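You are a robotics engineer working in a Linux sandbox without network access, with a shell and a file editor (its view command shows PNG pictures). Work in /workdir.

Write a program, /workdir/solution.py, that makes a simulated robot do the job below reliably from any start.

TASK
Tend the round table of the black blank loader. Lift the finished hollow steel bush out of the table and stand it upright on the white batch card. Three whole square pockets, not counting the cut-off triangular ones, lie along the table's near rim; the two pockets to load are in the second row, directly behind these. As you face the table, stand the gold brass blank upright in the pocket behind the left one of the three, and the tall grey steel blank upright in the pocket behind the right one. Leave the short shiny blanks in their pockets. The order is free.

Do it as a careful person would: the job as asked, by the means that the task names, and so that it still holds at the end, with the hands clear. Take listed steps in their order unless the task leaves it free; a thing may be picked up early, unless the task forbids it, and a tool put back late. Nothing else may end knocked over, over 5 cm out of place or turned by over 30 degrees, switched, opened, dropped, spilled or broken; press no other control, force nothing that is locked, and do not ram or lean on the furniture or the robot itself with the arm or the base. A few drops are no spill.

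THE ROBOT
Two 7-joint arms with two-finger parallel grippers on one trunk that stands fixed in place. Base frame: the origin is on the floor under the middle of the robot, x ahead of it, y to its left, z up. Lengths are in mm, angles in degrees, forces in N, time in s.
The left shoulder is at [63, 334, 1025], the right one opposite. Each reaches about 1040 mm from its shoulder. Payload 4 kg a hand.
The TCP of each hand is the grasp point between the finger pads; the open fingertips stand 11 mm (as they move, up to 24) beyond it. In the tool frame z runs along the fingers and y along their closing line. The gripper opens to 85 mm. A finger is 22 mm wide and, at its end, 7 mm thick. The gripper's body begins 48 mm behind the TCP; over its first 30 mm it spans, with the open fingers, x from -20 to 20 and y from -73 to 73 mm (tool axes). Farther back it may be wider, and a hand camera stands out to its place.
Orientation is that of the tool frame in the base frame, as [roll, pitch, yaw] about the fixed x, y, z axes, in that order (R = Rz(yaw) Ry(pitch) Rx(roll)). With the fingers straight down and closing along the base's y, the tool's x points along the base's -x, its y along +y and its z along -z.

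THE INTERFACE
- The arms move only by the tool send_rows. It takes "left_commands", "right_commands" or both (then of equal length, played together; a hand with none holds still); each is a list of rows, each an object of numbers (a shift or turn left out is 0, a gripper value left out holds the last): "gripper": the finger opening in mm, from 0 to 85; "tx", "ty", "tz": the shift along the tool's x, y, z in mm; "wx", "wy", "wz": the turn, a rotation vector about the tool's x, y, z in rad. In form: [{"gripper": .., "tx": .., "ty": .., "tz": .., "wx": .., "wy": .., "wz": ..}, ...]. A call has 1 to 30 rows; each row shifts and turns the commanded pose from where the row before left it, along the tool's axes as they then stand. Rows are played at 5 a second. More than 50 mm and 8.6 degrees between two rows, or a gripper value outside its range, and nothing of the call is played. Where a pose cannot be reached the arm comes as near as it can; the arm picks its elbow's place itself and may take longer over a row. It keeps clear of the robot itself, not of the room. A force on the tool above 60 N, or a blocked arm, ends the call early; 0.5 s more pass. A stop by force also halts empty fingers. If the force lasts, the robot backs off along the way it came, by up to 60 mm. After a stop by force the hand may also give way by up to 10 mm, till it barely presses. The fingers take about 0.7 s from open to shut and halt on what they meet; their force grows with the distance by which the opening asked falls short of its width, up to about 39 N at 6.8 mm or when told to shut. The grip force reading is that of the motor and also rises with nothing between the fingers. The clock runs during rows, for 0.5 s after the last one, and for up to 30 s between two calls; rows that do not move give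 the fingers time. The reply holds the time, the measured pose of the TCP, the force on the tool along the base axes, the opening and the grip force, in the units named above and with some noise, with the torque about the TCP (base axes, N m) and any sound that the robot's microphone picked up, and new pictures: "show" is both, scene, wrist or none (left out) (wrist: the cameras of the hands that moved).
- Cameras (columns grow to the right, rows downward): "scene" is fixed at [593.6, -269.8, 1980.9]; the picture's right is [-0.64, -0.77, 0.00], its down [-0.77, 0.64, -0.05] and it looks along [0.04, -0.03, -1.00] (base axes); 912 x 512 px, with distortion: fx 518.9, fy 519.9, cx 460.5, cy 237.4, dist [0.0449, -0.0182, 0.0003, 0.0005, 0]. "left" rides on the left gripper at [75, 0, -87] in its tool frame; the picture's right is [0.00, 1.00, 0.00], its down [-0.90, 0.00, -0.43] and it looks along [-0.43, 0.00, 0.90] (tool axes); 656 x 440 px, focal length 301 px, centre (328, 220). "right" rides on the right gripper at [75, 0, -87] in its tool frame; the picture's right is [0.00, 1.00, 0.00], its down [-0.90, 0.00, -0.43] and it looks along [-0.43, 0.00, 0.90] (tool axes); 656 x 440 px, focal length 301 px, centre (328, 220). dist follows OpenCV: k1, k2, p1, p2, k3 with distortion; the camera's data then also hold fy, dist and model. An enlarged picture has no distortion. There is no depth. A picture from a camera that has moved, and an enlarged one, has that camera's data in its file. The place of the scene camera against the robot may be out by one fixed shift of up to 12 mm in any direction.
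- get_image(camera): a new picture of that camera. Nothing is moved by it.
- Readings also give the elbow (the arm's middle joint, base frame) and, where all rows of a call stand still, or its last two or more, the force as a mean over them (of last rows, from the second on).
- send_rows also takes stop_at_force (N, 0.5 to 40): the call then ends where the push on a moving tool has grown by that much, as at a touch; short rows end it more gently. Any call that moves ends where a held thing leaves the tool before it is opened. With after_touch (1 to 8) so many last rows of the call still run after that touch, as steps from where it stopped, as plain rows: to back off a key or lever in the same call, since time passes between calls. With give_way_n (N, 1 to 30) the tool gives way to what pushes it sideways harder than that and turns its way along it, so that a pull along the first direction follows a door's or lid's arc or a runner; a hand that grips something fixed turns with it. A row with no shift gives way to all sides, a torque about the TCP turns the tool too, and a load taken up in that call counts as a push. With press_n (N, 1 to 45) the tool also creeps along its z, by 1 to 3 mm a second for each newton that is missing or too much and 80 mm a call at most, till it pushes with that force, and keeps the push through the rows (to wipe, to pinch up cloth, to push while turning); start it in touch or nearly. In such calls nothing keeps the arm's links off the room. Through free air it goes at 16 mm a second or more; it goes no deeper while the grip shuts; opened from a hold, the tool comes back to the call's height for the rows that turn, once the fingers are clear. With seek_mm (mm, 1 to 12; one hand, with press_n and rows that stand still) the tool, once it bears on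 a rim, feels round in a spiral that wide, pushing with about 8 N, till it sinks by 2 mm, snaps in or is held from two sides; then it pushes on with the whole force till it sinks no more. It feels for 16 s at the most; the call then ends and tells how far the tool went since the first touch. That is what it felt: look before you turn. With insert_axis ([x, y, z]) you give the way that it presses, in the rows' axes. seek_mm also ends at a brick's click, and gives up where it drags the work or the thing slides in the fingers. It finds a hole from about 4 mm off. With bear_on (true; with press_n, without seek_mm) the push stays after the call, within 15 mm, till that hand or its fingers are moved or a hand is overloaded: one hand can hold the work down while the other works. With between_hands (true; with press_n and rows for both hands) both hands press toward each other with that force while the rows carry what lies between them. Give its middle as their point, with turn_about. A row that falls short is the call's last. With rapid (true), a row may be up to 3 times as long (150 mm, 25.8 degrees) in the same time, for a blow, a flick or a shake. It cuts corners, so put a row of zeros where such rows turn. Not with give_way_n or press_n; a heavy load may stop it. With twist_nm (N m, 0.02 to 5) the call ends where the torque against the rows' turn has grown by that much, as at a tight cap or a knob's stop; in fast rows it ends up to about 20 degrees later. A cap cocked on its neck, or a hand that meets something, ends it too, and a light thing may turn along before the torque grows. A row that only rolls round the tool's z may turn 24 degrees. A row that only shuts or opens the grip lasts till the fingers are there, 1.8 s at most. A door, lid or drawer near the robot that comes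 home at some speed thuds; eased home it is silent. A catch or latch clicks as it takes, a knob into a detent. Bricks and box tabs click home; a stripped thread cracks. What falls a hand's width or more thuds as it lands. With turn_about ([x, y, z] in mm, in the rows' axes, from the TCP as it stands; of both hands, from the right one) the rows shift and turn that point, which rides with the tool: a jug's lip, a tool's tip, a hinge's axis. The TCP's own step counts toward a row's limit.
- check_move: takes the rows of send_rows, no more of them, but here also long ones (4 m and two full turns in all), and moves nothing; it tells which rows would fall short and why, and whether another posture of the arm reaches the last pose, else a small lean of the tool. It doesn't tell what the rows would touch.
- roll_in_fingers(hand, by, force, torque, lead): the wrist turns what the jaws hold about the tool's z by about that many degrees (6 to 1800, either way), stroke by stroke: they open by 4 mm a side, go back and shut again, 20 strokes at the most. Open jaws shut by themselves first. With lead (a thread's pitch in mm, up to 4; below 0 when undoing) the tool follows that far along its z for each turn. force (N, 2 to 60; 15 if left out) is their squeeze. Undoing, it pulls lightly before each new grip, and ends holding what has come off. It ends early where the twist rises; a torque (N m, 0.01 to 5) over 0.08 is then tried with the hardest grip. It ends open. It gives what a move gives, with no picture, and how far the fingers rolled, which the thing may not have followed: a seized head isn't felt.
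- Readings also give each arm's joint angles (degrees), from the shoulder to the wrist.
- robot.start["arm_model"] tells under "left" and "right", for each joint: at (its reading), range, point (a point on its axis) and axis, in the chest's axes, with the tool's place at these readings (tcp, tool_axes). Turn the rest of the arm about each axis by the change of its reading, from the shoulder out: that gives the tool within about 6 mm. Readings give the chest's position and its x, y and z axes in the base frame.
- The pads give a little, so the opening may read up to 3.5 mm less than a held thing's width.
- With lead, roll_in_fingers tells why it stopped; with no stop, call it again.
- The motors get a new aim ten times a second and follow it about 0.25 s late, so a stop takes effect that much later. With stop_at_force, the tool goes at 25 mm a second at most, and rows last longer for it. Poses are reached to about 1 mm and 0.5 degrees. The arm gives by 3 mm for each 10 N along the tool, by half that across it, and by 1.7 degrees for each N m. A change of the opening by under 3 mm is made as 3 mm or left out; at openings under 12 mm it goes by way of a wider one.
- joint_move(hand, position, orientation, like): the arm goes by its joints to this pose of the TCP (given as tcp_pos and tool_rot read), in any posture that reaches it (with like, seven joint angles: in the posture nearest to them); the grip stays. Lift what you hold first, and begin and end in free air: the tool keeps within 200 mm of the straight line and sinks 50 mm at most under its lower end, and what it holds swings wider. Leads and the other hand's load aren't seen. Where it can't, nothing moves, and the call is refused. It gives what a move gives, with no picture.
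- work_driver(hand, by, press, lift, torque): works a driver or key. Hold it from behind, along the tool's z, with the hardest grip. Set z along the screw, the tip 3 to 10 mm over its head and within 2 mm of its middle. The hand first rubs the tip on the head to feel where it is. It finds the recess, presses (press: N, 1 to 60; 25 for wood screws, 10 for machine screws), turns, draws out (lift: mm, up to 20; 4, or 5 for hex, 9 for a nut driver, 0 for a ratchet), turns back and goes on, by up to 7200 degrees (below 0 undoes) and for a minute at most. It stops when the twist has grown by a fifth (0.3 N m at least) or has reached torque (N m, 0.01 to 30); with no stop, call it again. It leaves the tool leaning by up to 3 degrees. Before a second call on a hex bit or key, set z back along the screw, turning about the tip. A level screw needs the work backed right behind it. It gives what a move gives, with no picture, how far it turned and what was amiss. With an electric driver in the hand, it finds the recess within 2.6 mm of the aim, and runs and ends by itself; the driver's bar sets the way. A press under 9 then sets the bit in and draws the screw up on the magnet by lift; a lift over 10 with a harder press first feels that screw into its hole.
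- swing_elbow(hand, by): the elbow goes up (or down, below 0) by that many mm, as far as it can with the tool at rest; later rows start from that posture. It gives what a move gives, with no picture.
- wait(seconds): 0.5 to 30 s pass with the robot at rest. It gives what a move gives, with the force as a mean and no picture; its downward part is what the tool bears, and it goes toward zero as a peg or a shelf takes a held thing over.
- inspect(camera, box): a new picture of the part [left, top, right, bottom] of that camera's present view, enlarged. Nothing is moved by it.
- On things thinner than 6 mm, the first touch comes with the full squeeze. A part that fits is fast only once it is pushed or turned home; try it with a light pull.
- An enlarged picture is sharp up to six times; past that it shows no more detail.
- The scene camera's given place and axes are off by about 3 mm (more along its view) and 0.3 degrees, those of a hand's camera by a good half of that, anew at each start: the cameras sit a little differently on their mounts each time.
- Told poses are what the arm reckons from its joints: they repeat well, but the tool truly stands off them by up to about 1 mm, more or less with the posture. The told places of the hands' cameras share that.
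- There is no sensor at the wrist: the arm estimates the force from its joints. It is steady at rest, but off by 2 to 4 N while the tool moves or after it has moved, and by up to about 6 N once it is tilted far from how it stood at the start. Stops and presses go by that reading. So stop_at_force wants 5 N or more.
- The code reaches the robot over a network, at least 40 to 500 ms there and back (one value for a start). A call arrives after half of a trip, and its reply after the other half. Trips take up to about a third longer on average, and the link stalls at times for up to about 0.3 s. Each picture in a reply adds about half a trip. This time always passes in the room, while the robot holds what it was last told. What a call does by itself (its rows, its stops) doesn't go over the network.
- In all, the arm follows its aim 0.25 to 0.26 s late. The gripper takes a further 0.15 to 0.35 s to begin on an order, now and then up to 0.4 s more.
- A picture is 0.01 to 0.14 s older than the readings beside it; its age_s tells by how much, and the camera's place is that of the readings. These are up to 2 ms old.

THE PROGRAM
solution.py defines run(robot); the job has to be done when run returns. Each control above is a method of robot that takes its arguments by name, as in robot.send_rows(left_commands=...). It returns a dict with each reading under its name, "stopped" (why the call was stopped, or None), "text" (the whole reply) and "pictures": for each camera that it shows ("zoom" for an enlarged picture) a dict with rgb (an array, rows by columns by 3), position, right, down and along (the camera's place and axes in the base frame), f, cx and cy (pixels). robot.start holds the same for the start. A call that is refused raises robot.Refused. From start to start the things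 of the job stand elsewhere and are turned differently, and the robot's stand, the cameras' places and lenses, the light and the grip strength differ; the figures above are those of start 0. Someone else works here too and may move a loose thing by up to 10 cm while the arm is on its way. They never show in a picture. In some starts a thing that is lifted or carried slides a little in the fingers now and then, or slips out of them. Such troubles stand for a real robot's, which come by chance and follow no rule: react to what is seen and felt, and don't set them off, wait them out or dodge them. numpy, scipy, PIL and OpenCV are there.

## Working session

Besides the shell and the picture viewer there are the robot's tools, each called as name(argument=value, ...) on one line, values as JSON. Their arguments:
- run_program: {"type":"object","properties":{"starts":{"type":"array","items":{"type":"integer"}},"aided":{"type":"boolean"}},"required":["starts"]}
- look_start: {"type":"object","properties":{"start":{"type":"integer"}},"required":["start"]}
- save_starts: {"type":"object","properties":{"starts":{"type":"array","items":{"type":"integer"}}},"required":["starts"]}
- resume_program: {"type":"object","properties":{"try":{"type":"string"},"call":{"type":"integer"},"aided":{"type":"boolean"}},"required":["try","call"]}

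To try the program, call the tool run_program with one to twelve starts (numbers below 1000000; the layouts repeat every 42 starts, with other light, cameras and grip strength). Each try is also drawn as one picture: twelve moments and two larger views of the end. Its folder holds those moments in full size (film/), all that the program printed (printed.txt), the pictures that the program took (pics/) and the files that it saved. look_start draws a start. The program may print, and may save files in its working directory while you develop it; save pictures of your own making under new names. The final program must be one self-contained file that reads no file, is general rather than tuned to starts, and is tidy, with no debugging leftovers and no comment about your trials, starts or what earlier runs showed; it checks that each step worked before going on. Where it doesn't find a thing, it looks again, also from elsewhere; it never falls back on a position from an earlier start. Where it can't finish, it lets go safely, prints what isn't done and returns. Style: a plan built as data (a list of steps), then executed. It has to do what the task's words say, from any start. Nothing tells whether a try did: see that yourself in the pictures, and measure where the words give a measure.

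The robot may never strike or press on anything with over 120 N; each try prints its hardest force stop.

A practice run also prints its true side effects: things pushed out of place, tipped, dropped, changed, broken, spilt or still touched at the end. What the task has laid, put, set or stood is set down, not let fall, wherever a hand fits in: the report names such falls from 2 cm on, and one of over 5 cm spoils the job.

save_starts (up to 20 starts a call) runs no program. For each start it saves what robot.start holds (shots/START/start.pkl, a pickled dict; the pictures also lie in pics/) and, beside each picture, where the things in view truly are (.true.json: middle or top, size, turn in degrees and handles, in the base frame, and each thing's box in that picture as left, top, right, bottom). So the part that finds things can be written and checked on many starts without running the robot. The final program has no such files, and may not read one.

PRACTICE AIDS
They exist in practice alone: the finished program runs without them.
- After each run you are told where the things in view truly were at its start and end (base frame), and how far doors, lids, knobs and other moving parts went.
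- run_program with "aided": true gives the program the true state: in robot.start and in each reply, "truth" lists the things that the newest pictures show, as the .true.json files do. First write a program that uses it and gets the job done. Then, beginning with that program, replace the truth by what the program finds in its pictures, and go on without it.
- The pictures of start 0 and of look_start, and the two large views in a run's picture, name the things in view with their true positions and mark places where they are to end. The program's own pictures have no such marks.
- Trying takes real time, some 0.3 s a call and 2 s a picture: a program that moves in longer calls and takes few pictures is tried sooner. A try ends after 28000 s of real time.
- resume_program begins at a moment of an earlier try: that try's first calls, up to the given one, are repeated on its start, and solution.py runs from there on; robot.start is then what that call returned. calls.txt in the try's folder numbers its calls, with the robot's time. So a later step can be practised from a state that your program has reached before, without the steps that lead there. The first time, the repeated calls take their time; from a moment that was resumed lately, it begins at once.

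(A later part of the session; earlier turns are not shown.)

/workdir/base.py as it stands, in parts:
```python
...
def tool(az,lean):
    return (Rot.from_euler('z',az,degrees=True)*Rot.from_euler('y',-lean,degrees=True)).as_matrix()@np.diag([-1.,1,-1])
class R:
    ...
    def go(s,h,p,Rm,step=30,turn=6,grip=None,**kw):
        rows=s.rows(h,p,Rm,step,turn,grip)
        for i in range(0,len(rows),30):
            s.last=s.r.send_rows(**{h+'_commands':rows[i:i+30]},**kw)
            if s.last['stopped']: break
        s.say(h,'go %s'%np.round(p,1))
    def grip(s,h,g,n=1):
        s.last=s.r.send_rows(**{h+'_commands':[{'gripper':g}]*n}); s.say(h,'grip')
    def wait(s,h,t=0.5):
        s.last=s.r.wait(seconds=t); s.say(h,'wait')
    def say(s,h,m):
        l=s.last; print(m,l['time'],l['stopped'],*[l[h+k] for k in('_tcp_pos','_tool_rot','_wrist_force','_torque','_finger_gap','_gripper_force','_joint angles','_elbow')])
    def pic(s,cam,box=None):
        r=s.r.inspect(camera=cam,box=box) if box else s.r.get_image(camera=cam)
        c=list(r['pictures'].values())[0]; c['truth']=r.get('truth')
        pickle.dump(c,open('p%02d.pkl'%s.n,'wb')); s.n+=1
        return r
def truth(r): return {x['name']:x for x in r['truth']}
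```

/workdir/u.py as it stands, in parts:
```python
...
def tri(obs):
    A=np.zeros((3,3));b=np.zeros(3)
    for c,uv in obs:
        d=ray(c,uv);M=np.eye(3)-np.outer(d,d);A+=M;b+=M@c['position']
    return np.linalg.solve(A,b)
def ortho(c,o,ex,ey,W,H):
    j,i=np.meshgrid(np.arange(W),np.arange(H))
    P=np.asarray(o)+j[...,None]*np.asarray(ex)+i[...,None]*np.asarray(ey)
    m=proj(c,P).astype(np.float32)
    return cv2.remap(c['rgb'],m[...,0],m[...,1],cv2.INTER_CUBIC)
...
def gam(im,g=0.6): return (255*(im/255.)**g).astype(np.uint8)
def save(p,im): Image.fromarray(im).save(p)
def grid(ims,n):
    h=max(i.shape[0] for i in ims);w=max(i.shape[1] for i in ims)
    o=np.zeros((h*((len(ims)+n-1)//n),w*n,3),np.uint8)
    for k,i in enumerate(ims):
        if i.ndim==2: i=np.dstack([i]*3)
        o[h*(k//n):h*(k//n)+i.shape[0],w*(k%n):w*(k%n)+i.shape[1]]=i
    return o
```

View /workdir/v/a.png

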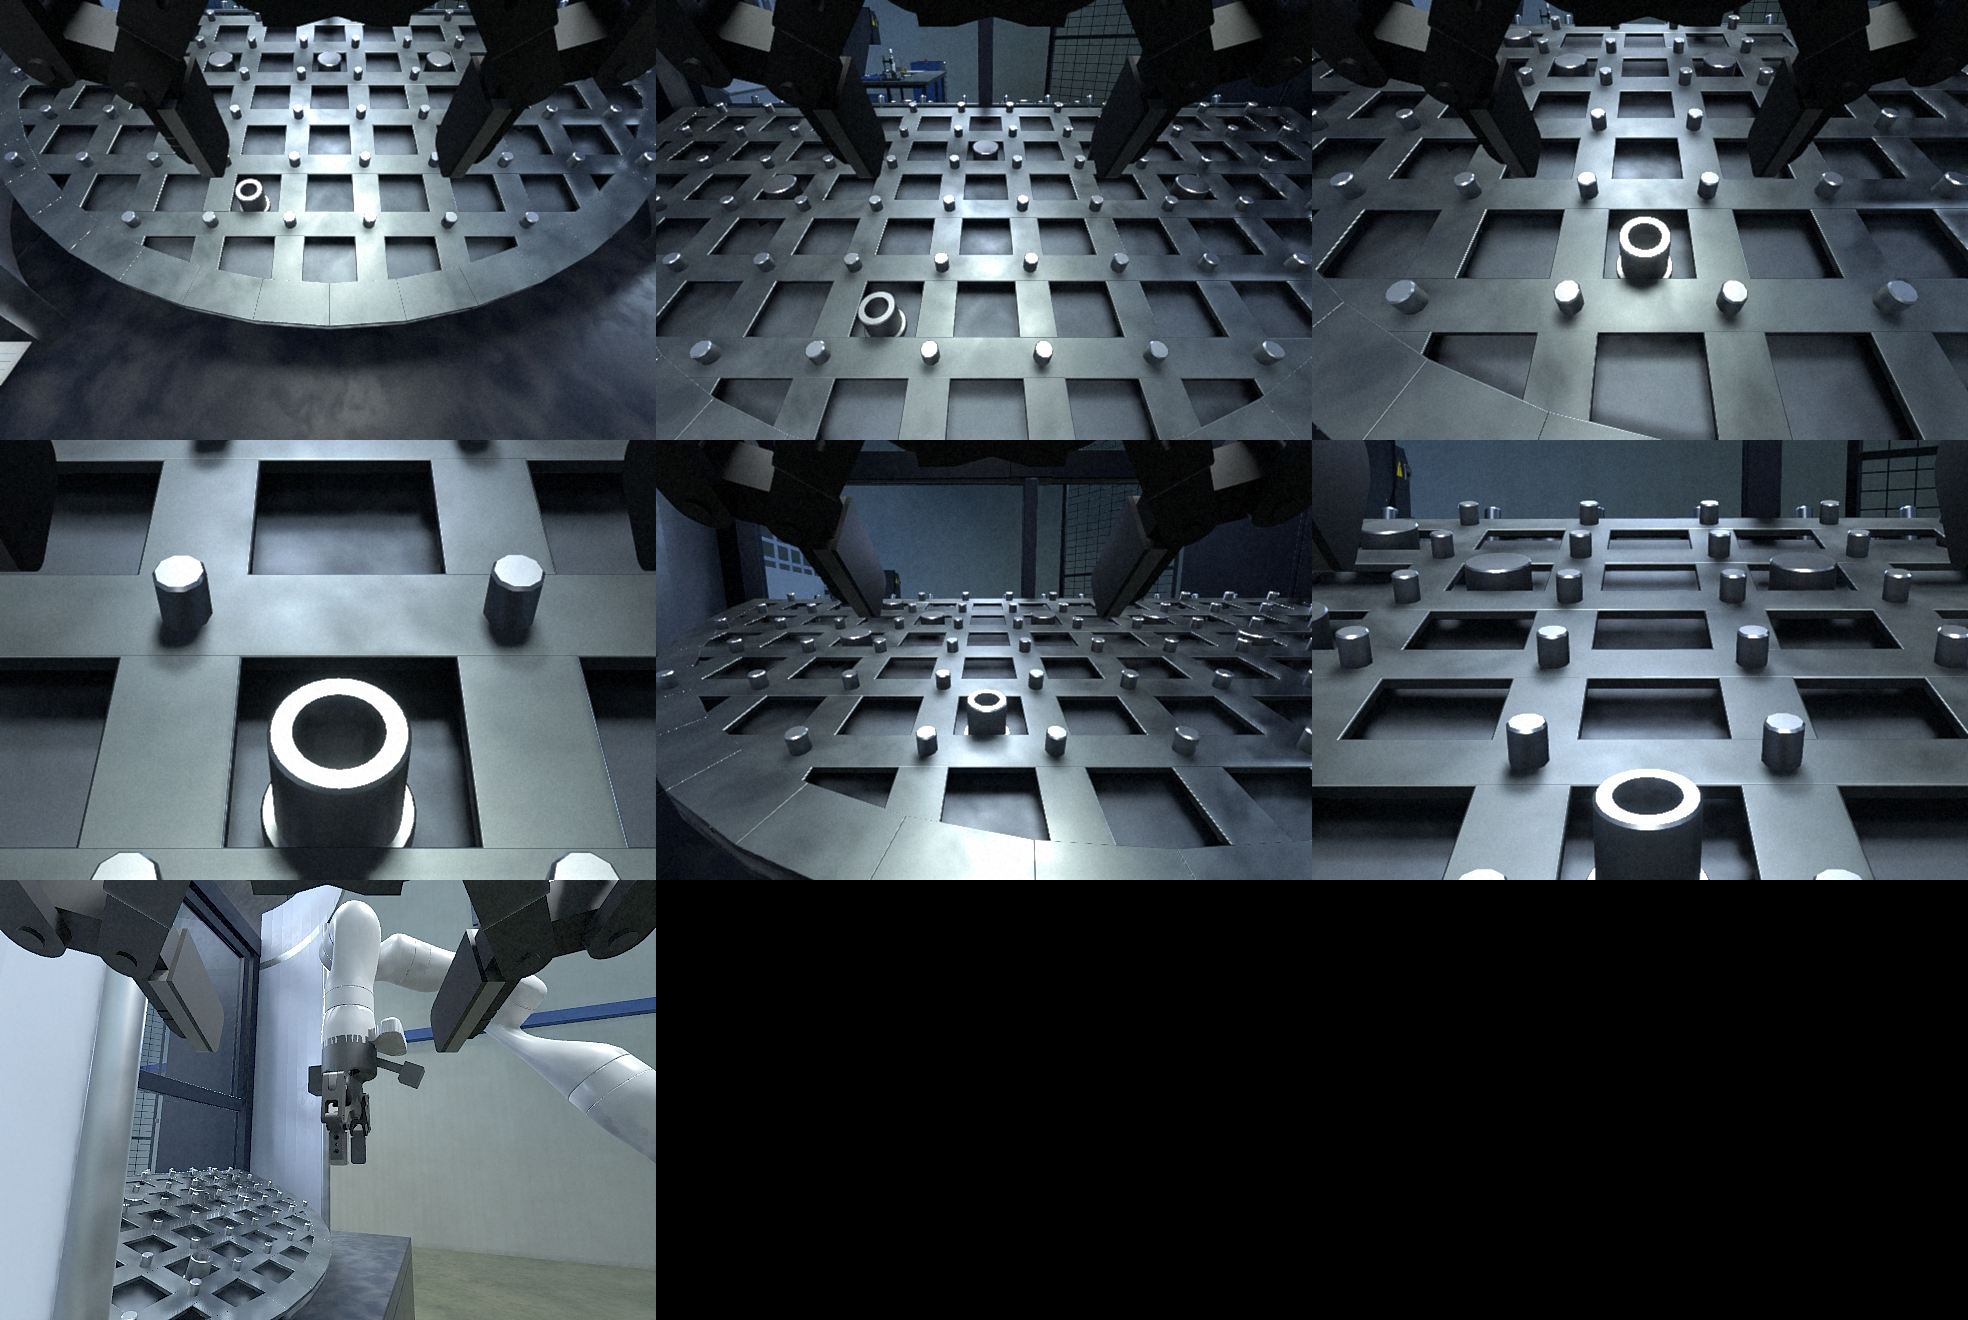

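```bash
cd /workdir; cat > g1.py <<'E'
from u import *
C=[pickle.load(open(f'runs/003_start1/p{i:02d}.pkl','rb')) for i in range(8)]
a=np.radians(15);U=np.array([np.cos(a),0,np.sin(a)]);V=np.array([0,1.,0]);N=np.array([-np.sin(a),0,np.cos(a)])
O=np.array([757,-360,916.])
def T(p): return np.round([(p-O)@U,(p-O)@V,(p-O)@N],1)
def f(k,x,y):
    idx=[0,1,2,3,4,5,7][k]; x-=656*(k%3); y-=440*(k//3)
    return C[idx],(655-x,439-y)
print('pin top',T(tri([f(0,289,216),f(1,930,347),f(2,1734,291),f(4,1056,731)])))
print('pin top far',T(tri([f(0,295,156),f(1,941,257),f(2,1709,178),f(3,519,572),f(4,1036,672),f(5,1784,721)])))
print('bush top',T(tri([f(0,248,189),f(1,875,304),f(2,1645,236),f(3,339,732),f(4,986,700),f(5,1647,797)])))
print('corner far right',T(tri([f(2,1682,209),f(3,458,656),f(5,1709,785),f(1,916,282)])))
print('corner far left',T(tri([f(2,1610,209),f(3,240,657),f(5,1568,786),f(1,857,282)])))
ims=[]
for k,h in((0,20),(1,20),(2,20)):
    im=gam(ortho(C[k],O+U*150+V*400+N*h,-V/2,-U/2,1600,640),.7)
    for i in range(-1,2):
        for j in range(-4,5):
            c=np.array([(400-92*j)*2,(150-92*i)*2]); cv2.rectangle(im,tuple(c-58),tuple(c+58),(255,0,0),1)
    ims.append(im)
save('v/a.png',grid(ims,1))
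E
python3 g1.py
```

```text
pin top [-46.5  43.6  31.7]
pin top far [45.2 43.4 31.9]
bush top [-13.2  93.3  37.8]
corner far right [21.6 66.3 22.7]
corner far left [ 18.3 118.9  25.8]
```

View /workdir/v/a.png

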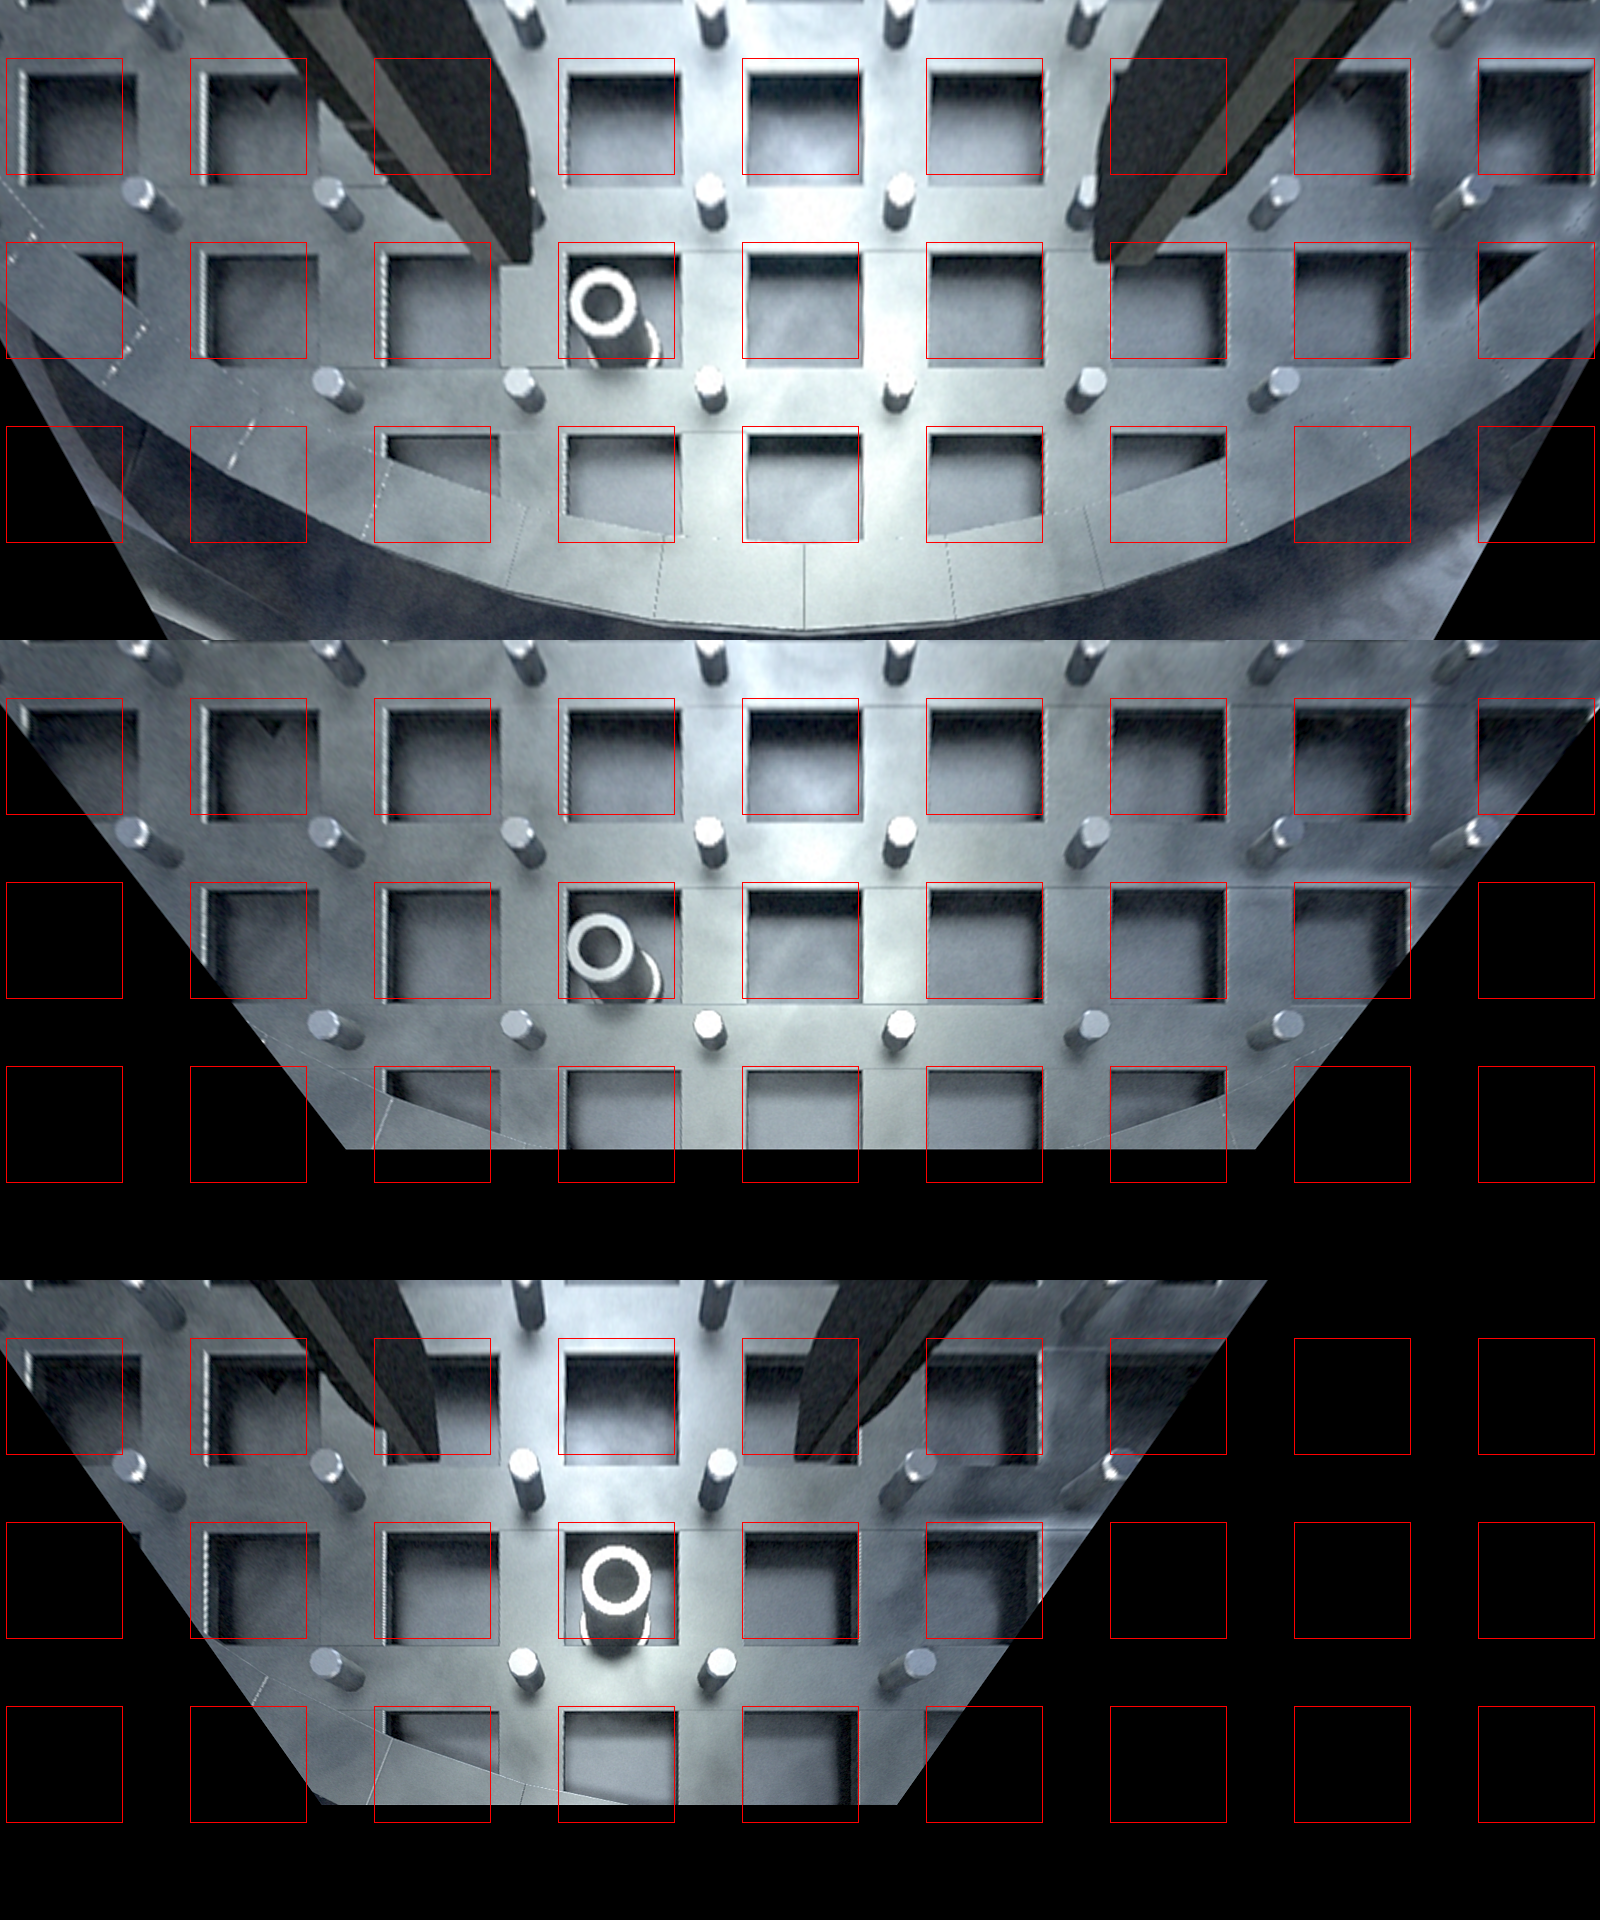

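```bash
cd /workdir; cat base.py > solution.py; cat > a1.py <<'E'
def top(az,lean): return tool(az,lean)@np.diag([-1.,-1,1])
def run(robot):
    b=R(robot); t=truth(robot.start); h='right'
    M=np.array(t['first loading pocket']['top'])-[0,92,0]
    RT=Rot.from_euler('y',-15,degrees=True).as_matrix(); T=lambda u,v,n:M+RT@[u,v,n]
    def tr(n):
        x=truth(b.last).get(n); print('    truth',x and (x['name'],x['centre'],x['tilt']))
    b.last=robot.joint_move(hand=h,position=[450,-340,1200],orientation=list(Rot.from_matrix(top(0,50)).as_euler('xyz',degrees=True)),like=[0,-20,0,115,0,30,0]); b.say(h,'jm')
    b.last=robot.joint_move(hand='left',position=[400,480,1200],orientation=list(Rot.from_matrix(top(0,35)).as_euler('xyz',degrees=True)),like=[-20,-20,0,115,0,30,0]); b.say('left','jm')
    b.pic(h); b.pic('left'); b.pic('scene')
    b.go(h,T(-90,0,170),RT@top(0,40)); b.pic(h)
    L=55
    def blank(name,H,D,v,u):
        p=np.array(t[name]['centre']); p[2]=820
        az=np.degrees(np.arctan2(p[1]+333,p[0]-56)); Rg=top(az,L); g=H-12
        b.go(h,M+[-210,200,60],top(45,L),grip=D+26)
        b.go(h,M+[-230,340,60],top(45,L))
        b.go(h,p+[0,0,g]-Rg[:,2]*70,Rg); r=b.pic(h); p=np.array(truth(r)[name]['centre']); p[2]=820
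        b.go(h,p+[0,0,g]-Rg[:,2]*70,Rg)
        b.go(h,p+[0,0,g],Rg,step=12); b.wait(h); b.grip(h,0); b.wait(h); tr(name); b.pic(h)
        b.go(h,p+[0,0,g+15],Rg,step=5); b.wait(h); tr(name); b.pic(h); b.pic('left')
        b.go(h,[M[0]-205,M[1]+400,835+g],top(45,L),step=20); tr(name)
        b.go(h,[M[0]-205,M[1]+250,835+g],top(45,L),step=20); tr(name)
        b.go(h,[M[0]-205,M[1]+200,930+g],top(35,L),step=20); tr(name)
        Rp=RT@top(15,L)
        b.go(h,T(-150,v,50+g),Rp,step=20,turn=4); tr(name)
        b.go(h,T(u,v,30+g),Rp,step=20); b.wait(h); tr(name); b.pic(h)
        b.go(h,T(u,v,g-6),Rp,step=3,stop_at_force=7); b.wait(h); print(b.last['text']);tr(name)
        b.grip(h,D+20); b.wait(h); tr(name)
        b.go(h,T(u,v,g)-Rp[:,2]*90,Rp,step=15); tr(name); b.pic(h); b.wait(h,3); tr(name)
    blank('steel blank',60,40,-92,0)
    name='turned bush'; Rp=RT@top(0,45); g=44
    b.go(h,T(-13,95,g)-Rp[:,2]*70,Rp,grip=52); b.pic(h)
    b.go(h,T(-13,95,g),Rp,step=5,stop_at_force=8); b.wait(h); b.grip(h,0); b.wait(h); tr(name); b.pic(h)
    b.go(h,T(-12,95,g+3),Rp,step=3); tr(name)
    b.go(h,T(0,92,g+3),Rp,step=3); tr(name)
    b.go(h,T(0,92,g+45),Rp,step=5,stop_at_force=10); tr(name)
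    b.go(h,T(-200,150,g+60),top(25,45),step=20,turn=4); tr(name)
    c=np.array(t['batch card']['centre']); Rc=top(30,45)
    b.go(h,[M[0]-215,c[1],930],Rc,step=20); r=b.pic(h); c=np.array(truth(r)['batch card']['centre'])
    b.go(h,c+[-5,0,g+15],Rc,step=15); b.wait(h); tr(name)
    b.go(h,c+[-5,0,g-6],Rc,step=3,stop_at_force=6); b.wait(h); tr(name)
    b.grip(h,50); b.wait(h); tr(name)
    b.go(h,c+[-5,0,g]-Rc[:,2]*90,Rc,step=15); tr(name); b.pic(h); b.pic('left')
E
cat a1.py >> solution.py
```

```text
(no output)
```

run_program(starts=[1], aided=true)

```text
start 1: the program ran to its end; ended at 103 s after 57 calls; force stops 0; side effects: none; picture: runs/004_start1/film.png
truly, at the start (base frame, mm): turned bush middle [739.0, -265.0, 932.0], turned 0.0 degrees; batch card middle [570.0, 55.0, 821.0], turned 90.0 degrees; steel blank middle [590.0, 197.0, 850.0], turned 26.0 degrees; second loading pocket top [757.0, -452.0, 916.0], turned -180.0 degrees; brass blank middle [571.0, 322.0, 860.0], turned 77.0 degrees; first loading pocket top [757.0, -268.0, 916.0], turned -180.0 degrees
truly, at the end (base frame, mm): turned bush middle [564.0, 55.0, 842.0], turned 30.0 degrees; batch card middle [570.0, 55.0, 821.0], turned 90.0 degrees; steel blank middle [750.0, -452.0, 945.0], turned -3.0 degrees; brass blank middle [571.0, 322.0, 860.0], turned 77.0 degrees; first loading pocket top [757.0, -268.0, 916.0], turned -180.0 degrees; short steel blank middle [922.0, -84.0, 976.0], turned -180.0 degrees
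-0.11, -0.47, -0.07] 31.6 45.0 [38.6, 40.9, 45.2, 111.0, -152.1, 27.4, 129.8] [282.9, -162.1, 1339.9]
    truth ('turned bush', [750.0, -268.0, 938.0], 15)
go [ 734. -268. 1002.] 84.2 None [734.5, -268.4, 1002.7] [-179.9, -59.9, -0.3] [-0.5, -0.1, -3.2] [-0.04, -0.55, 0.04] 31.6 44.9 [39.6, 34.4, 45.2, 110.8, -147.3, 21.7, 128.4] [250.9, -182.0, 1369.0]
    truth ('turned bush', [740.0, -268.0, 980.0], 15)
go [ 536.9 -210.   964.7] 87.1 None [535.4, -209.0, 964.5] [-179.8, -45.2, 24.9] [-1.2, 1.0, -2.4] [-0.19, -0.45, -0.17] 31.6 45.4 [30.4, 13.1, 29.4, 131.8, -108.6, 22.3, 122.3] [147.9, -285.9, 1433.9]
    truth ('turned bush', [535.0, -209.0, 941.0], 0)
go [542.  55. 930.] 90.7 None [543.4, 55.3, 929.3] [179.8, -45.0, 30.1] [-0.1, 0.0, -2.7] [-0.04, -0.41, -0.01] 31.6 44.8 [63.6, 31.0, 28.6, 112.6, -141.0, 6.3, 125.2] [162.9, -135.9, 1384.0]
go [565.  55. 880.] 92.6 None [565.3, 54.7, 880.2] [179.9, -45.1, 30.1] [-0.8, 0.6, -2.5] [-0.11, -0.24, -0.21] 31.6 45.6 [62.4, 39.1, 31.1, 111.9, -145.0, 14.5, 127.3] [190.0, -96.0, 1348.8]
wait 93.9 None [565.2, 54.5, 880.6] [179.9, -45.1, 30.1] [-0.5, -0.6, -4.1] [0.28, -0.28, 0.04] 31.6 45.1 [62.4, 39.0, 31.1, 112.0, -145.0, 14.4, 127.4] [189.0, -95.9, 1350.0]
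    truth ('turned bush', [564.0, 54.0, 857.0], 0)
go [565.  55. 859.] 96.2 stopped in row 8 (right hand): the force on the tool changed by as much as was asked; the commanded pose now lies on the row's line, as far along as the tool got [564.7, 55.6, 865.8] [179.8, -45.1, 30.1] [-1.7, 1.0, -0.1] [-0.11, -0.45, -0.19] 31.6 45.0 [63.7, 41.5, 33.0, 112.4, -146.2, 17.1, 127.0] [189.8, -79.9, 1338.0]
wait 97.5 None [564.7, 55.6, 865.8] [179.8, -45.1, 30.1] [-1.7, 1.1, -0.1] [-0.1, -0.43, -0.18] 31.6 44.8 [63.7, 41.5, 33.0, 112.4, -146.2, 17.1, 127.0] [189.8, -79.9, 1338.0]
    truth ('turned bush', [564.0, 55.0, 842.0], 0)
grip 99.3 None [564.7, 55.6, 865.9] [179.8, -45.1, 30.1] [-1.6, 1.0, 0.1] [-0.09, -0.4, -0.19] 49.6 0.0 [63.7, 41.5, 33.0, 112.4, -146.2, 17.1, 127.0] [190.0, -81.1, 1338.0]
wait 100.5 None [564.7, 55.6, 865.8] [179.8, -45.1, 30.1] [-1.6, 1.1, 0.1] [-0.11, -0.41, -0.17] 49.6 0.1 [63.7, 41.5, 33.0, 112.4, -146.2, 17.1, 127.0] [190.0, -80.0, 1337.9]
    truth ('turned bush', [564.0, 55.0, 842.0], 0)
go [509.9  23.2 928.6] 102.5 None [509.3, 23.1, 928.9] [-179.4, -45.2, 29.6] [0.0, -0.3, 1.1] [-0.03, -0.15, -0.14] 49.6 0.1 [70.2, 28.0, 37.0, 121.6, -143.2, 12.3, 127.3] [133.9, -143.1, 1394.9]
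    truth ('turned bush', [564.0, 55.0, 842.0], 0)
```

```bash
cd /workdir; d=$(ls -d runs/* | tail -1); cut -c1-260 $d/printed.txt | grep -v "^left\|^chest\|^right"; cat > sh.py <<'E'
from u import *
import sys,glob
d=sys.argv[1]; fs=sorted(glob.glob(d+'/p*.pkl'))
if len(sys.argv)>2: fs=[fs[int(i)] for i in sys.argv[2].split(',')]
ims=[]
for f in fs:
    im=pickle.load(open(f,'rb'))['rgb']; im=gam(im,.75)
    if im.shape[1]!=656: im=cv2.resize(im,(656,int(656*im.shape[0]/im.shape[1])))[:440]
    im=np.ascontiguousarray(im); cv2.putText(im,f.split('/')[-1][:-4],(5,20),0,.6,(255,255,0),2); ims.append(im)
save('v/a.png',grid(ims,3))
E
python3 sh.py $d
```

```text
jm 7.6 None [449.9, -340.4, 1200.3] [-179.8, -50.0, -0.2] [0.7, 0.1, -3.2] [0.12, -0.44, -0.21] 85.2 0.0 [0.5, -22.6, 2.8, 115.2, -1.7, 37.4, 3.4] [-100.9, -337.0, 1413.1]
jm 14.3 None [399.8, 480.6, 1199.9] [-179.9, -35.2, 0.0] [0.7, -0.8, -0.3] [0.15, 0.04, -0.07] 85.2 0.0 [2.7, -17.1, 30.5, 100.5, -8.5, 63.2, 30.7] [-60.0, 341.8, 1428.0]
go [ 626.1 -360.  1056.9] 19.7 None [626.8, -360.3, 1056.9] [179.5, -54.9, 0.3] [-2.4, 1.1, -1.5] [-0.08, -0.58, -0.14] 85.2 0.0 [32.3, 12.1, 44.8, 121.3, -111.8, 15.4, 112.5] [141.9, -286.0, 1435.1]
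go [ 547. -160.  976.] 22.5 None [545.9, -159.5, 976.9] [-179.9, -55.2, 44.9] [-1.0, -0.9, 0.4] [0.11, -0.29, -0.11] 66.4 0.6 [28.1, 22.3, 38.5, 129.8, -104.4, 53.1, 136.5] [206.8, -259.0, 1412.9]
go [527. -20. 976.] 24.3 None [527.4, -19.8, 975.6] [-179.6, -55.1, 44.7] [-0.4, 0.1, -0.7] [0.05, -0.38, -0.18] 66.4 0.1 [49.5, 22.5, 32.7, 127.9, -126.8, 36.3, 137.7] [171.1, -209.1, 1412.0]
go [549.3 156.6 908.2] 26.4 None [549.0, 155.7, 907.0] [179.7, -54.9, 45.3] [0.6, 0.4, -0.5] [0.05, -0.2, -0.06] 66.4 0.0 [66.4, 42.6, 32.4, 109.0, -147.4, 28.4, 135.0] [181.2, -69.0, 1332.1]
go [549.3 156.6 908.2] 27.8 None [549.6, 156.5, 908.5] [179.7, -55.0, 44.8] [-1.1, 0.1, -1.3] [-0.07, -0.4, -0.33] 66.4 0.1 [66.1, 42.3, 31.6, 108.8, -148.7, 27.6, 136.2] [182.1, -71.0, 1333.9]
go [590. 197. 868.] 29.8 None [589.4, 196.7, 867.6] [179.7, -54.9, 44.8] [-0.3, -0.6, -2.4] [0.22, -0.37, -0.03] 66.4 0.1 [63.3, 51.3, 29.6, 97.7, -148.0, 25.8, 132.3] [214.1, -36.8, 1284.9]
wait 31.0 None [589.2, 196.4, 867.8] [179.7, -55.0, 44.9] [-0.3, -0.2, -2.0] [0.23, -0.34, -0.05] 66.4 0.0 [63.4, 51.3, 29.7, 97.8, -148.1, 25.9, 132.4] [214.1, -36.8, 1284.9]
grip 33.1 None [589.2, 196.5, 868.0] [-179.7, -55.1, 44.3] [-0.4, 0.4, -3.1] [0.07, -0.59, -0.18] 39.6 44.0 [63.2, 51.3, 29.6, 97.8, -148.0, 26.2, 132.2] [214.1, -37.9, 1285.0]
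wait 34.4 None [589.2, 196.5, 868.0] [-179.7, -55.1, 44.3] [-0.4, 0.3, -3.1] [0.06, -0.58, -0.15] 39.6 44.1 [63.2, 51.3, 29.6, 97.8, -148.0, 26.2, 132.2] [214.1, -37.9, 1285.0]
    truth ('steel blank', [590.0, 197.0, 850.0], 0)
go [590. 197. 883.] 36.3 None [590.4, 196.8, 882.3] [-179.7, -55.0, 44.8] [-1.4, 0.9, -6.3] [-0.09, -0.26, -0.18] 39.6 43.8 [61.6, 49.1, 27.5, 97.5, -145.8, 24.3, 132.3] [217.1, -51.2, 1297.9]
wait 37.6 None [590.4, 197.2, 882.0] [-179.7, -55.0, 44.8] [-2.1, 0.6, -6.7] [0.02, -0.38, -0.34] 39.6 43.9 [61.7, 49.2, 27.5, 97.4, -145.8, 24.3, 132.3] [217.1, -51.2, 1297.9]
    truth ('steel blank', [591.0, 198.0, 864.0], 0)
go [552.  40. 883.] 40.9 None [551.4, 40.6, 884.8] [179.4, -55.0, 45.5] [-1.2, 0.9, -5.5] [-0.07, -0.11, -0.28] 39.6 43.8 [56.3, 41.8, 35.0, 123.1, -143.4, 46.1, 142.5] [222.0, -98.0, 1336.1]
    truth ('steel blank', [552.0, 41.0, 867.0], 1)
go [ 552. -110.  883.] 43.5 None [552.1, -110.6, 882.2] [-179.8, -55.0, 44.8] [-0.4, 0.2, -7.0] [0.09, -0.27, -0.06] 39.6 43.9 [35.6, 41.0, 39.6, 132.5, -125.7, 64.4, 149.1] [291.1, -173.1, 1339.8]
    truth ('steel blank', [553.0, -110.0, 865.0], 0)
go [ 552. -160.  978.] 45.5 None [552.0, -160.5, 978.8] [180.0, -54.8, 34.9] [-1.6, 0.5, -7.4] [0.0, -0.4, -0.32] 39.6 44.2 [40.6, 20.7, 45.3, 133.2, -117.1, 44.7, 135.8] [180.9, -235.9, 1417.0]
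    truth ('steel blank', [552.0, -160.0, 961.0], 0)
go [ 586.7 -452.   971.8] 49.2 None [587.6, -451.8, 970.9] [169.2, -69.1, 24.7] [-0.8, 1.3, -8.4] [-0.03, -0.52, -0.29] 39.6 44.0 [-2.1, 40.4, 50.0, 133.5, -120.5, 86.0, 153.2] [336.0, -348.1, 1342.1]
    truth ('steel blank', [593.0, -451.0, 954.0], 15)
go [ 736.8 -452.   991.3] 51.8 None [736.0, -451.3, 991.2] [169.2, -69.0, 24.6] [-0.2, 2.9, -7.4] [-0.26, -0.51, -0.44] 39.6 43.8 [4.7, 44.8, 46.4, 109.0, -126.5, 68.4, 134.3] [359.0, -313.1, 1320.1]
wait 53.0 None [736.2, -451.5, 991.9] [169.1, -69.0, 24.6] [0.1, 2.2, -7.6] [-0.18, -0.54, -0.25] 39.6 44.2 [4.7, 44.7, 46.4, 108.9, -126.4, 68.3, 134.2] [359.0, -312.9, 1321.2]
    truth ('steel blank', [742.0, -451.0, 975.0], 15)
go [ 746.1 -452.   956.6] 56.9 stopped in row 13 (right hand): the force on the tool changed by as much as was asked; the commanded pose now lies on the row's line, as far along as the tool got [744.3, -452.0, 962.5] [169.4, -69.4, 24.4] [-1.5, -0.2, -6.1] [0.
wait 58.2 None [744.3, -452.0, 962.5] [169.4, -69.4, 24.4] [-1.3, -0.2, -6.2] [0.09, -0.55, -0.02] 39.6 43.6 [3.6, 49.0, 44.7, 108.2, -130.1, 70.4, 136.6] [380.0, -317.0, 1296.9]
time: 58.2
    truth ('steel blank', [750.0, -452.0, 945.0], 15)
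grip 59.7 None [744.3, -452.0, 962.6] [169.4, -69.4, 24.4] [-1.4, 0.3, -1.5] [0.0, -0.52, -0.14] 59.6 0.0 [3.6, 49.0, 44.7, 108.2, -130.1, 70.4, 136.6] [380.0, -317.0, 1296.9]
wait 61.0 None [744.3, -452.0, 962.4] [169.4, -69.4, 24.4] [-1.4, 0.4, -1.5] [-0.01, -0.52, -0.17] 59.6 0.0 [3.6, 49.0, 44.7, 108.2, -130.1, 70.4, 136.6] [380.0, -317.0, 1296.9]
    truth ('steel blank', [750.0, -452.0, 945.0], 15)
go [ 662.4 -471.1  993.8] 63.0 None [661.8, -471.4, 994.5] [169.3, -69.4, 24.4] [0.2, -0.3, -1.9] [0.11, -0.53, -0.09] 59.6 0.0 [0.3, 40.8, 48.6, 119.6, -122.1, 76.9, 141.3] [339.1, -335.9, 1340.3]
    truth ('steel blank', [750.0, -452.0, 945.0], 15)
wait 67.3 None [662.2, -471.3, 994.1] [169.4, -69.4, 24.4] [0.5, -0.3, -1.9] [0.12, -0.56, -0.09] 59.6 0.1 [0.3, 40.9, 48.5, 119.5, -122.0, 76.9, 141.2] [339.1, -335.9, 1340.3]
    truth ('steel blank', [750.0, -452.0, 945.0], 15)
go [ 672.4 -265.   990.1] 69.5 None [671.2, -264.5, 988.6] [179.9, -59.7, 0.2] [-0.5, -1.1, -0.8] [0.07, -0.47, 0.19] 51.6 0.2 [48.3, 32.3, 52.6, 122.9, -153.9, 28.5, 134.6] [219.3, -163.9, 1378.1]
go [ 733.1 -265.   955.1] 73.7 None [733.3, -264.7, 955.0] [179.5, -60.1, 0.6] [-0.1, 0.3, -2.9] [0.02, -0.57, -0.04] 51.6 0.0 [40.4, 41.4, 46.6, 113.5, -154.5, 29.8, 131.6] [280.0, -152.9, 1337.1]
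wait 74.9 None [733.4, -264.7, 955.0] [179.6, -60.2, 0.6] [0.0, 0.3, -2.9] [0.02, -0.58, -0.05] 51.6 0.1 [40.3, 41.5, 46.6, 113.5, -154.5, 29.8, 131.5] [280.0, -152.9, 1337.1]
grip 77.0 None [733.4, -264.8, 955.2] [179.6, -60.2, 0.5] [-0.1, 0.1, -2.6] [-0.02, -0.55, -0.04] 31.6 44.9 [40.3, 41.4, 46.6, 113.5, -154.5, 29.8, 131.5] [280.0, -152.9, 1337.1]
wait 78.2 None [733.4, -264.8, 955.2] [179.6, -60.2, 0.5] [-0.1, -0.1, -2.5] [-0.02, -0.55, -0.05] 31.6 45.0 [40.3, 41.4, 46.6, 113.5, -154.5, 29.8, 131.5] [280.0, -152.9, 1337.1]
    truth ('turned bush', [739.0, -265.0, 932.0], 15)
go [ 733.2 -265.   958.3] 79.8 None [733.4, -264.6, 957.6] [179.6, -60.1, 0.6] [0.3, 0.9, -4.3] [-0.08, -0.67, -0.17] 31.6 45.1 [40.3, 41.0, 46.5, 113.4, -154.0, 29.3, 131.4] [277.8, -155.1, 1339.0]
    truth ('turned bush', [739.0, -264.0, 935.0], 15)
go [ 744.8 -268.   961.4] 81.6 None [744.8, -268.6, 961.2] [-179.9, -59.8, -0.2] [-0.8, 1.0, -3.2] [-0.11, -0.47, -0.07] 31.6 45.0 [38.6, 40.9, 45.2, 111.0, -152.1, 27.4, 129.8] [282.9, -162.1, 1339.9]
    truth ('turned bush', [750.0, -268.0, 938.0], 15)
go [ 734. -268. 1002.] 84.2 None [734.5, -268.4, 1002.7] [-179.9, -59.9, -0.3] [-0.5, -0.1, -3.2] [-0.04, -0.55, 0.04] 31.6 44.9 [39.6, 34.4, 45.2, 110.8, -147.3, 21.7, 128.4] [250.9, -182.0, 1369.0]
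    truth ('turned bush', [740.0, -268.0, 980.0], 15)
go [ 536.9 -210.   964.7] 87.1 None [535.4, -209.0, 964.5] [-179.8, -45.2, 24.9] [-1.2, 1.0, -2.4] [-0.19, -0.45, -0.17] 31.6 45.4 [30.4, 13.1, 29.4, 131.8, -108.6, 22.3, 122.3] [147.9, -285.9, 1433.9]
    truth ('turned bush', [535.0, -209.0, 941.0], 0)
go [542.  55. 930.] 90.7 None [543.4, 55.3, 929.3] [179.8, -45.0, 30.1] [-0.1, 0.0, -2.7] [-0.04, -0.41, -0.01] 31.6 44.8 [63.6, 31.0, 28.6, 112.6, -141.0, 6.3, 125.2] [162.9, -135.9, 1384.0]
go [565.  55. 880.] 92.6 None [565.3, 54.7, 880.2] [179.9, -45.1, 30.1] [-0.8, 0.6, -2.5] [-0.11, -0.24, -0.21] 31.6 45.6 [62.4, 39.1, 31.1, 111.9, -145.0, 14.5, 127.3] [190.0, -96.0, 1348.8]
wait 93.9 None [565.2, 54.5, 880.6] [179.9, -45.1, 30.1] [-0.5, -0.6, -4.1] [0.28, -0.28, 0.04] 31.6 45.1 [62.4, 39.0, 31.1, 112.0, -145.0, 14.4, 127.4] [189.0, -95.9, 1350.0]
    truth ('turned bush', [564.0, 54.0, 857.0], 0)
go [565.  55. 859.] 96.2 stopped in row 8 (right hand): the force on the tool changed by as much as was asked; the commanded pose now lies on the row's line, as far along as the tool got [564.7, 55.6, 865.8] [179.8, -45.1, 30.1] [-1.7, 1.0, -0.1] [-0.11, -0.45
wait 97.5 None [564.7, 55.6, 865.8] [179.8, -45.1, 30.1] [-1.7, 1.1, -0.1] [-0.1, -0.43, -0.18] 31.6 44.8 [63.7, 41.5, 33.0, 112.4, -146.2, 17.1, 127.0] [189.8, -79.9, 1338.0]
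    truth ('turned bush', [564.0, 55.0, 842.0], 0)
grip 99.3 None [564.7, 55.6, 865.9] [179.8, -45.1, 30.1] [-1.6, 1.0, 0.1] [-0.09, -0.4, -0.19] 49.6 0.0 [63.7, 41.5, 33.0, 112.4, -146.2, 17.1, 127.0] [190.0, -81.1, 1338.0]
wait 100.5 None [564.7, 55.6, 865.8] [179.8, -45.1, 30.1] [-1.6, 1.1, 0.1] [-0.11, -0.41, -0.17] 49.6 0.1 [63.7, 41.5, 33.0, 112.4, -146.2, 17.1, 127.0] [190.0, -80.0, 1337.9]
    truth ('turned bush', [564.0, 55.0, 842.0], 0)
go [509.9  23.2 928.6] 102.5 None [509.3, 23.1, 928.9] [-179.4, -45.2, 29.6] [0.0, -0.3, 1.1] [-0.03, -0.15, -0.14] 49.6 0.1 [70.2, 28.0, 37.0, 121.6, -143.2, 12.3, 127.3] [133.9, -143.1, 1394.9]
    truth ('turned bush', [564.0, 55.0, 842.0], 0)
```

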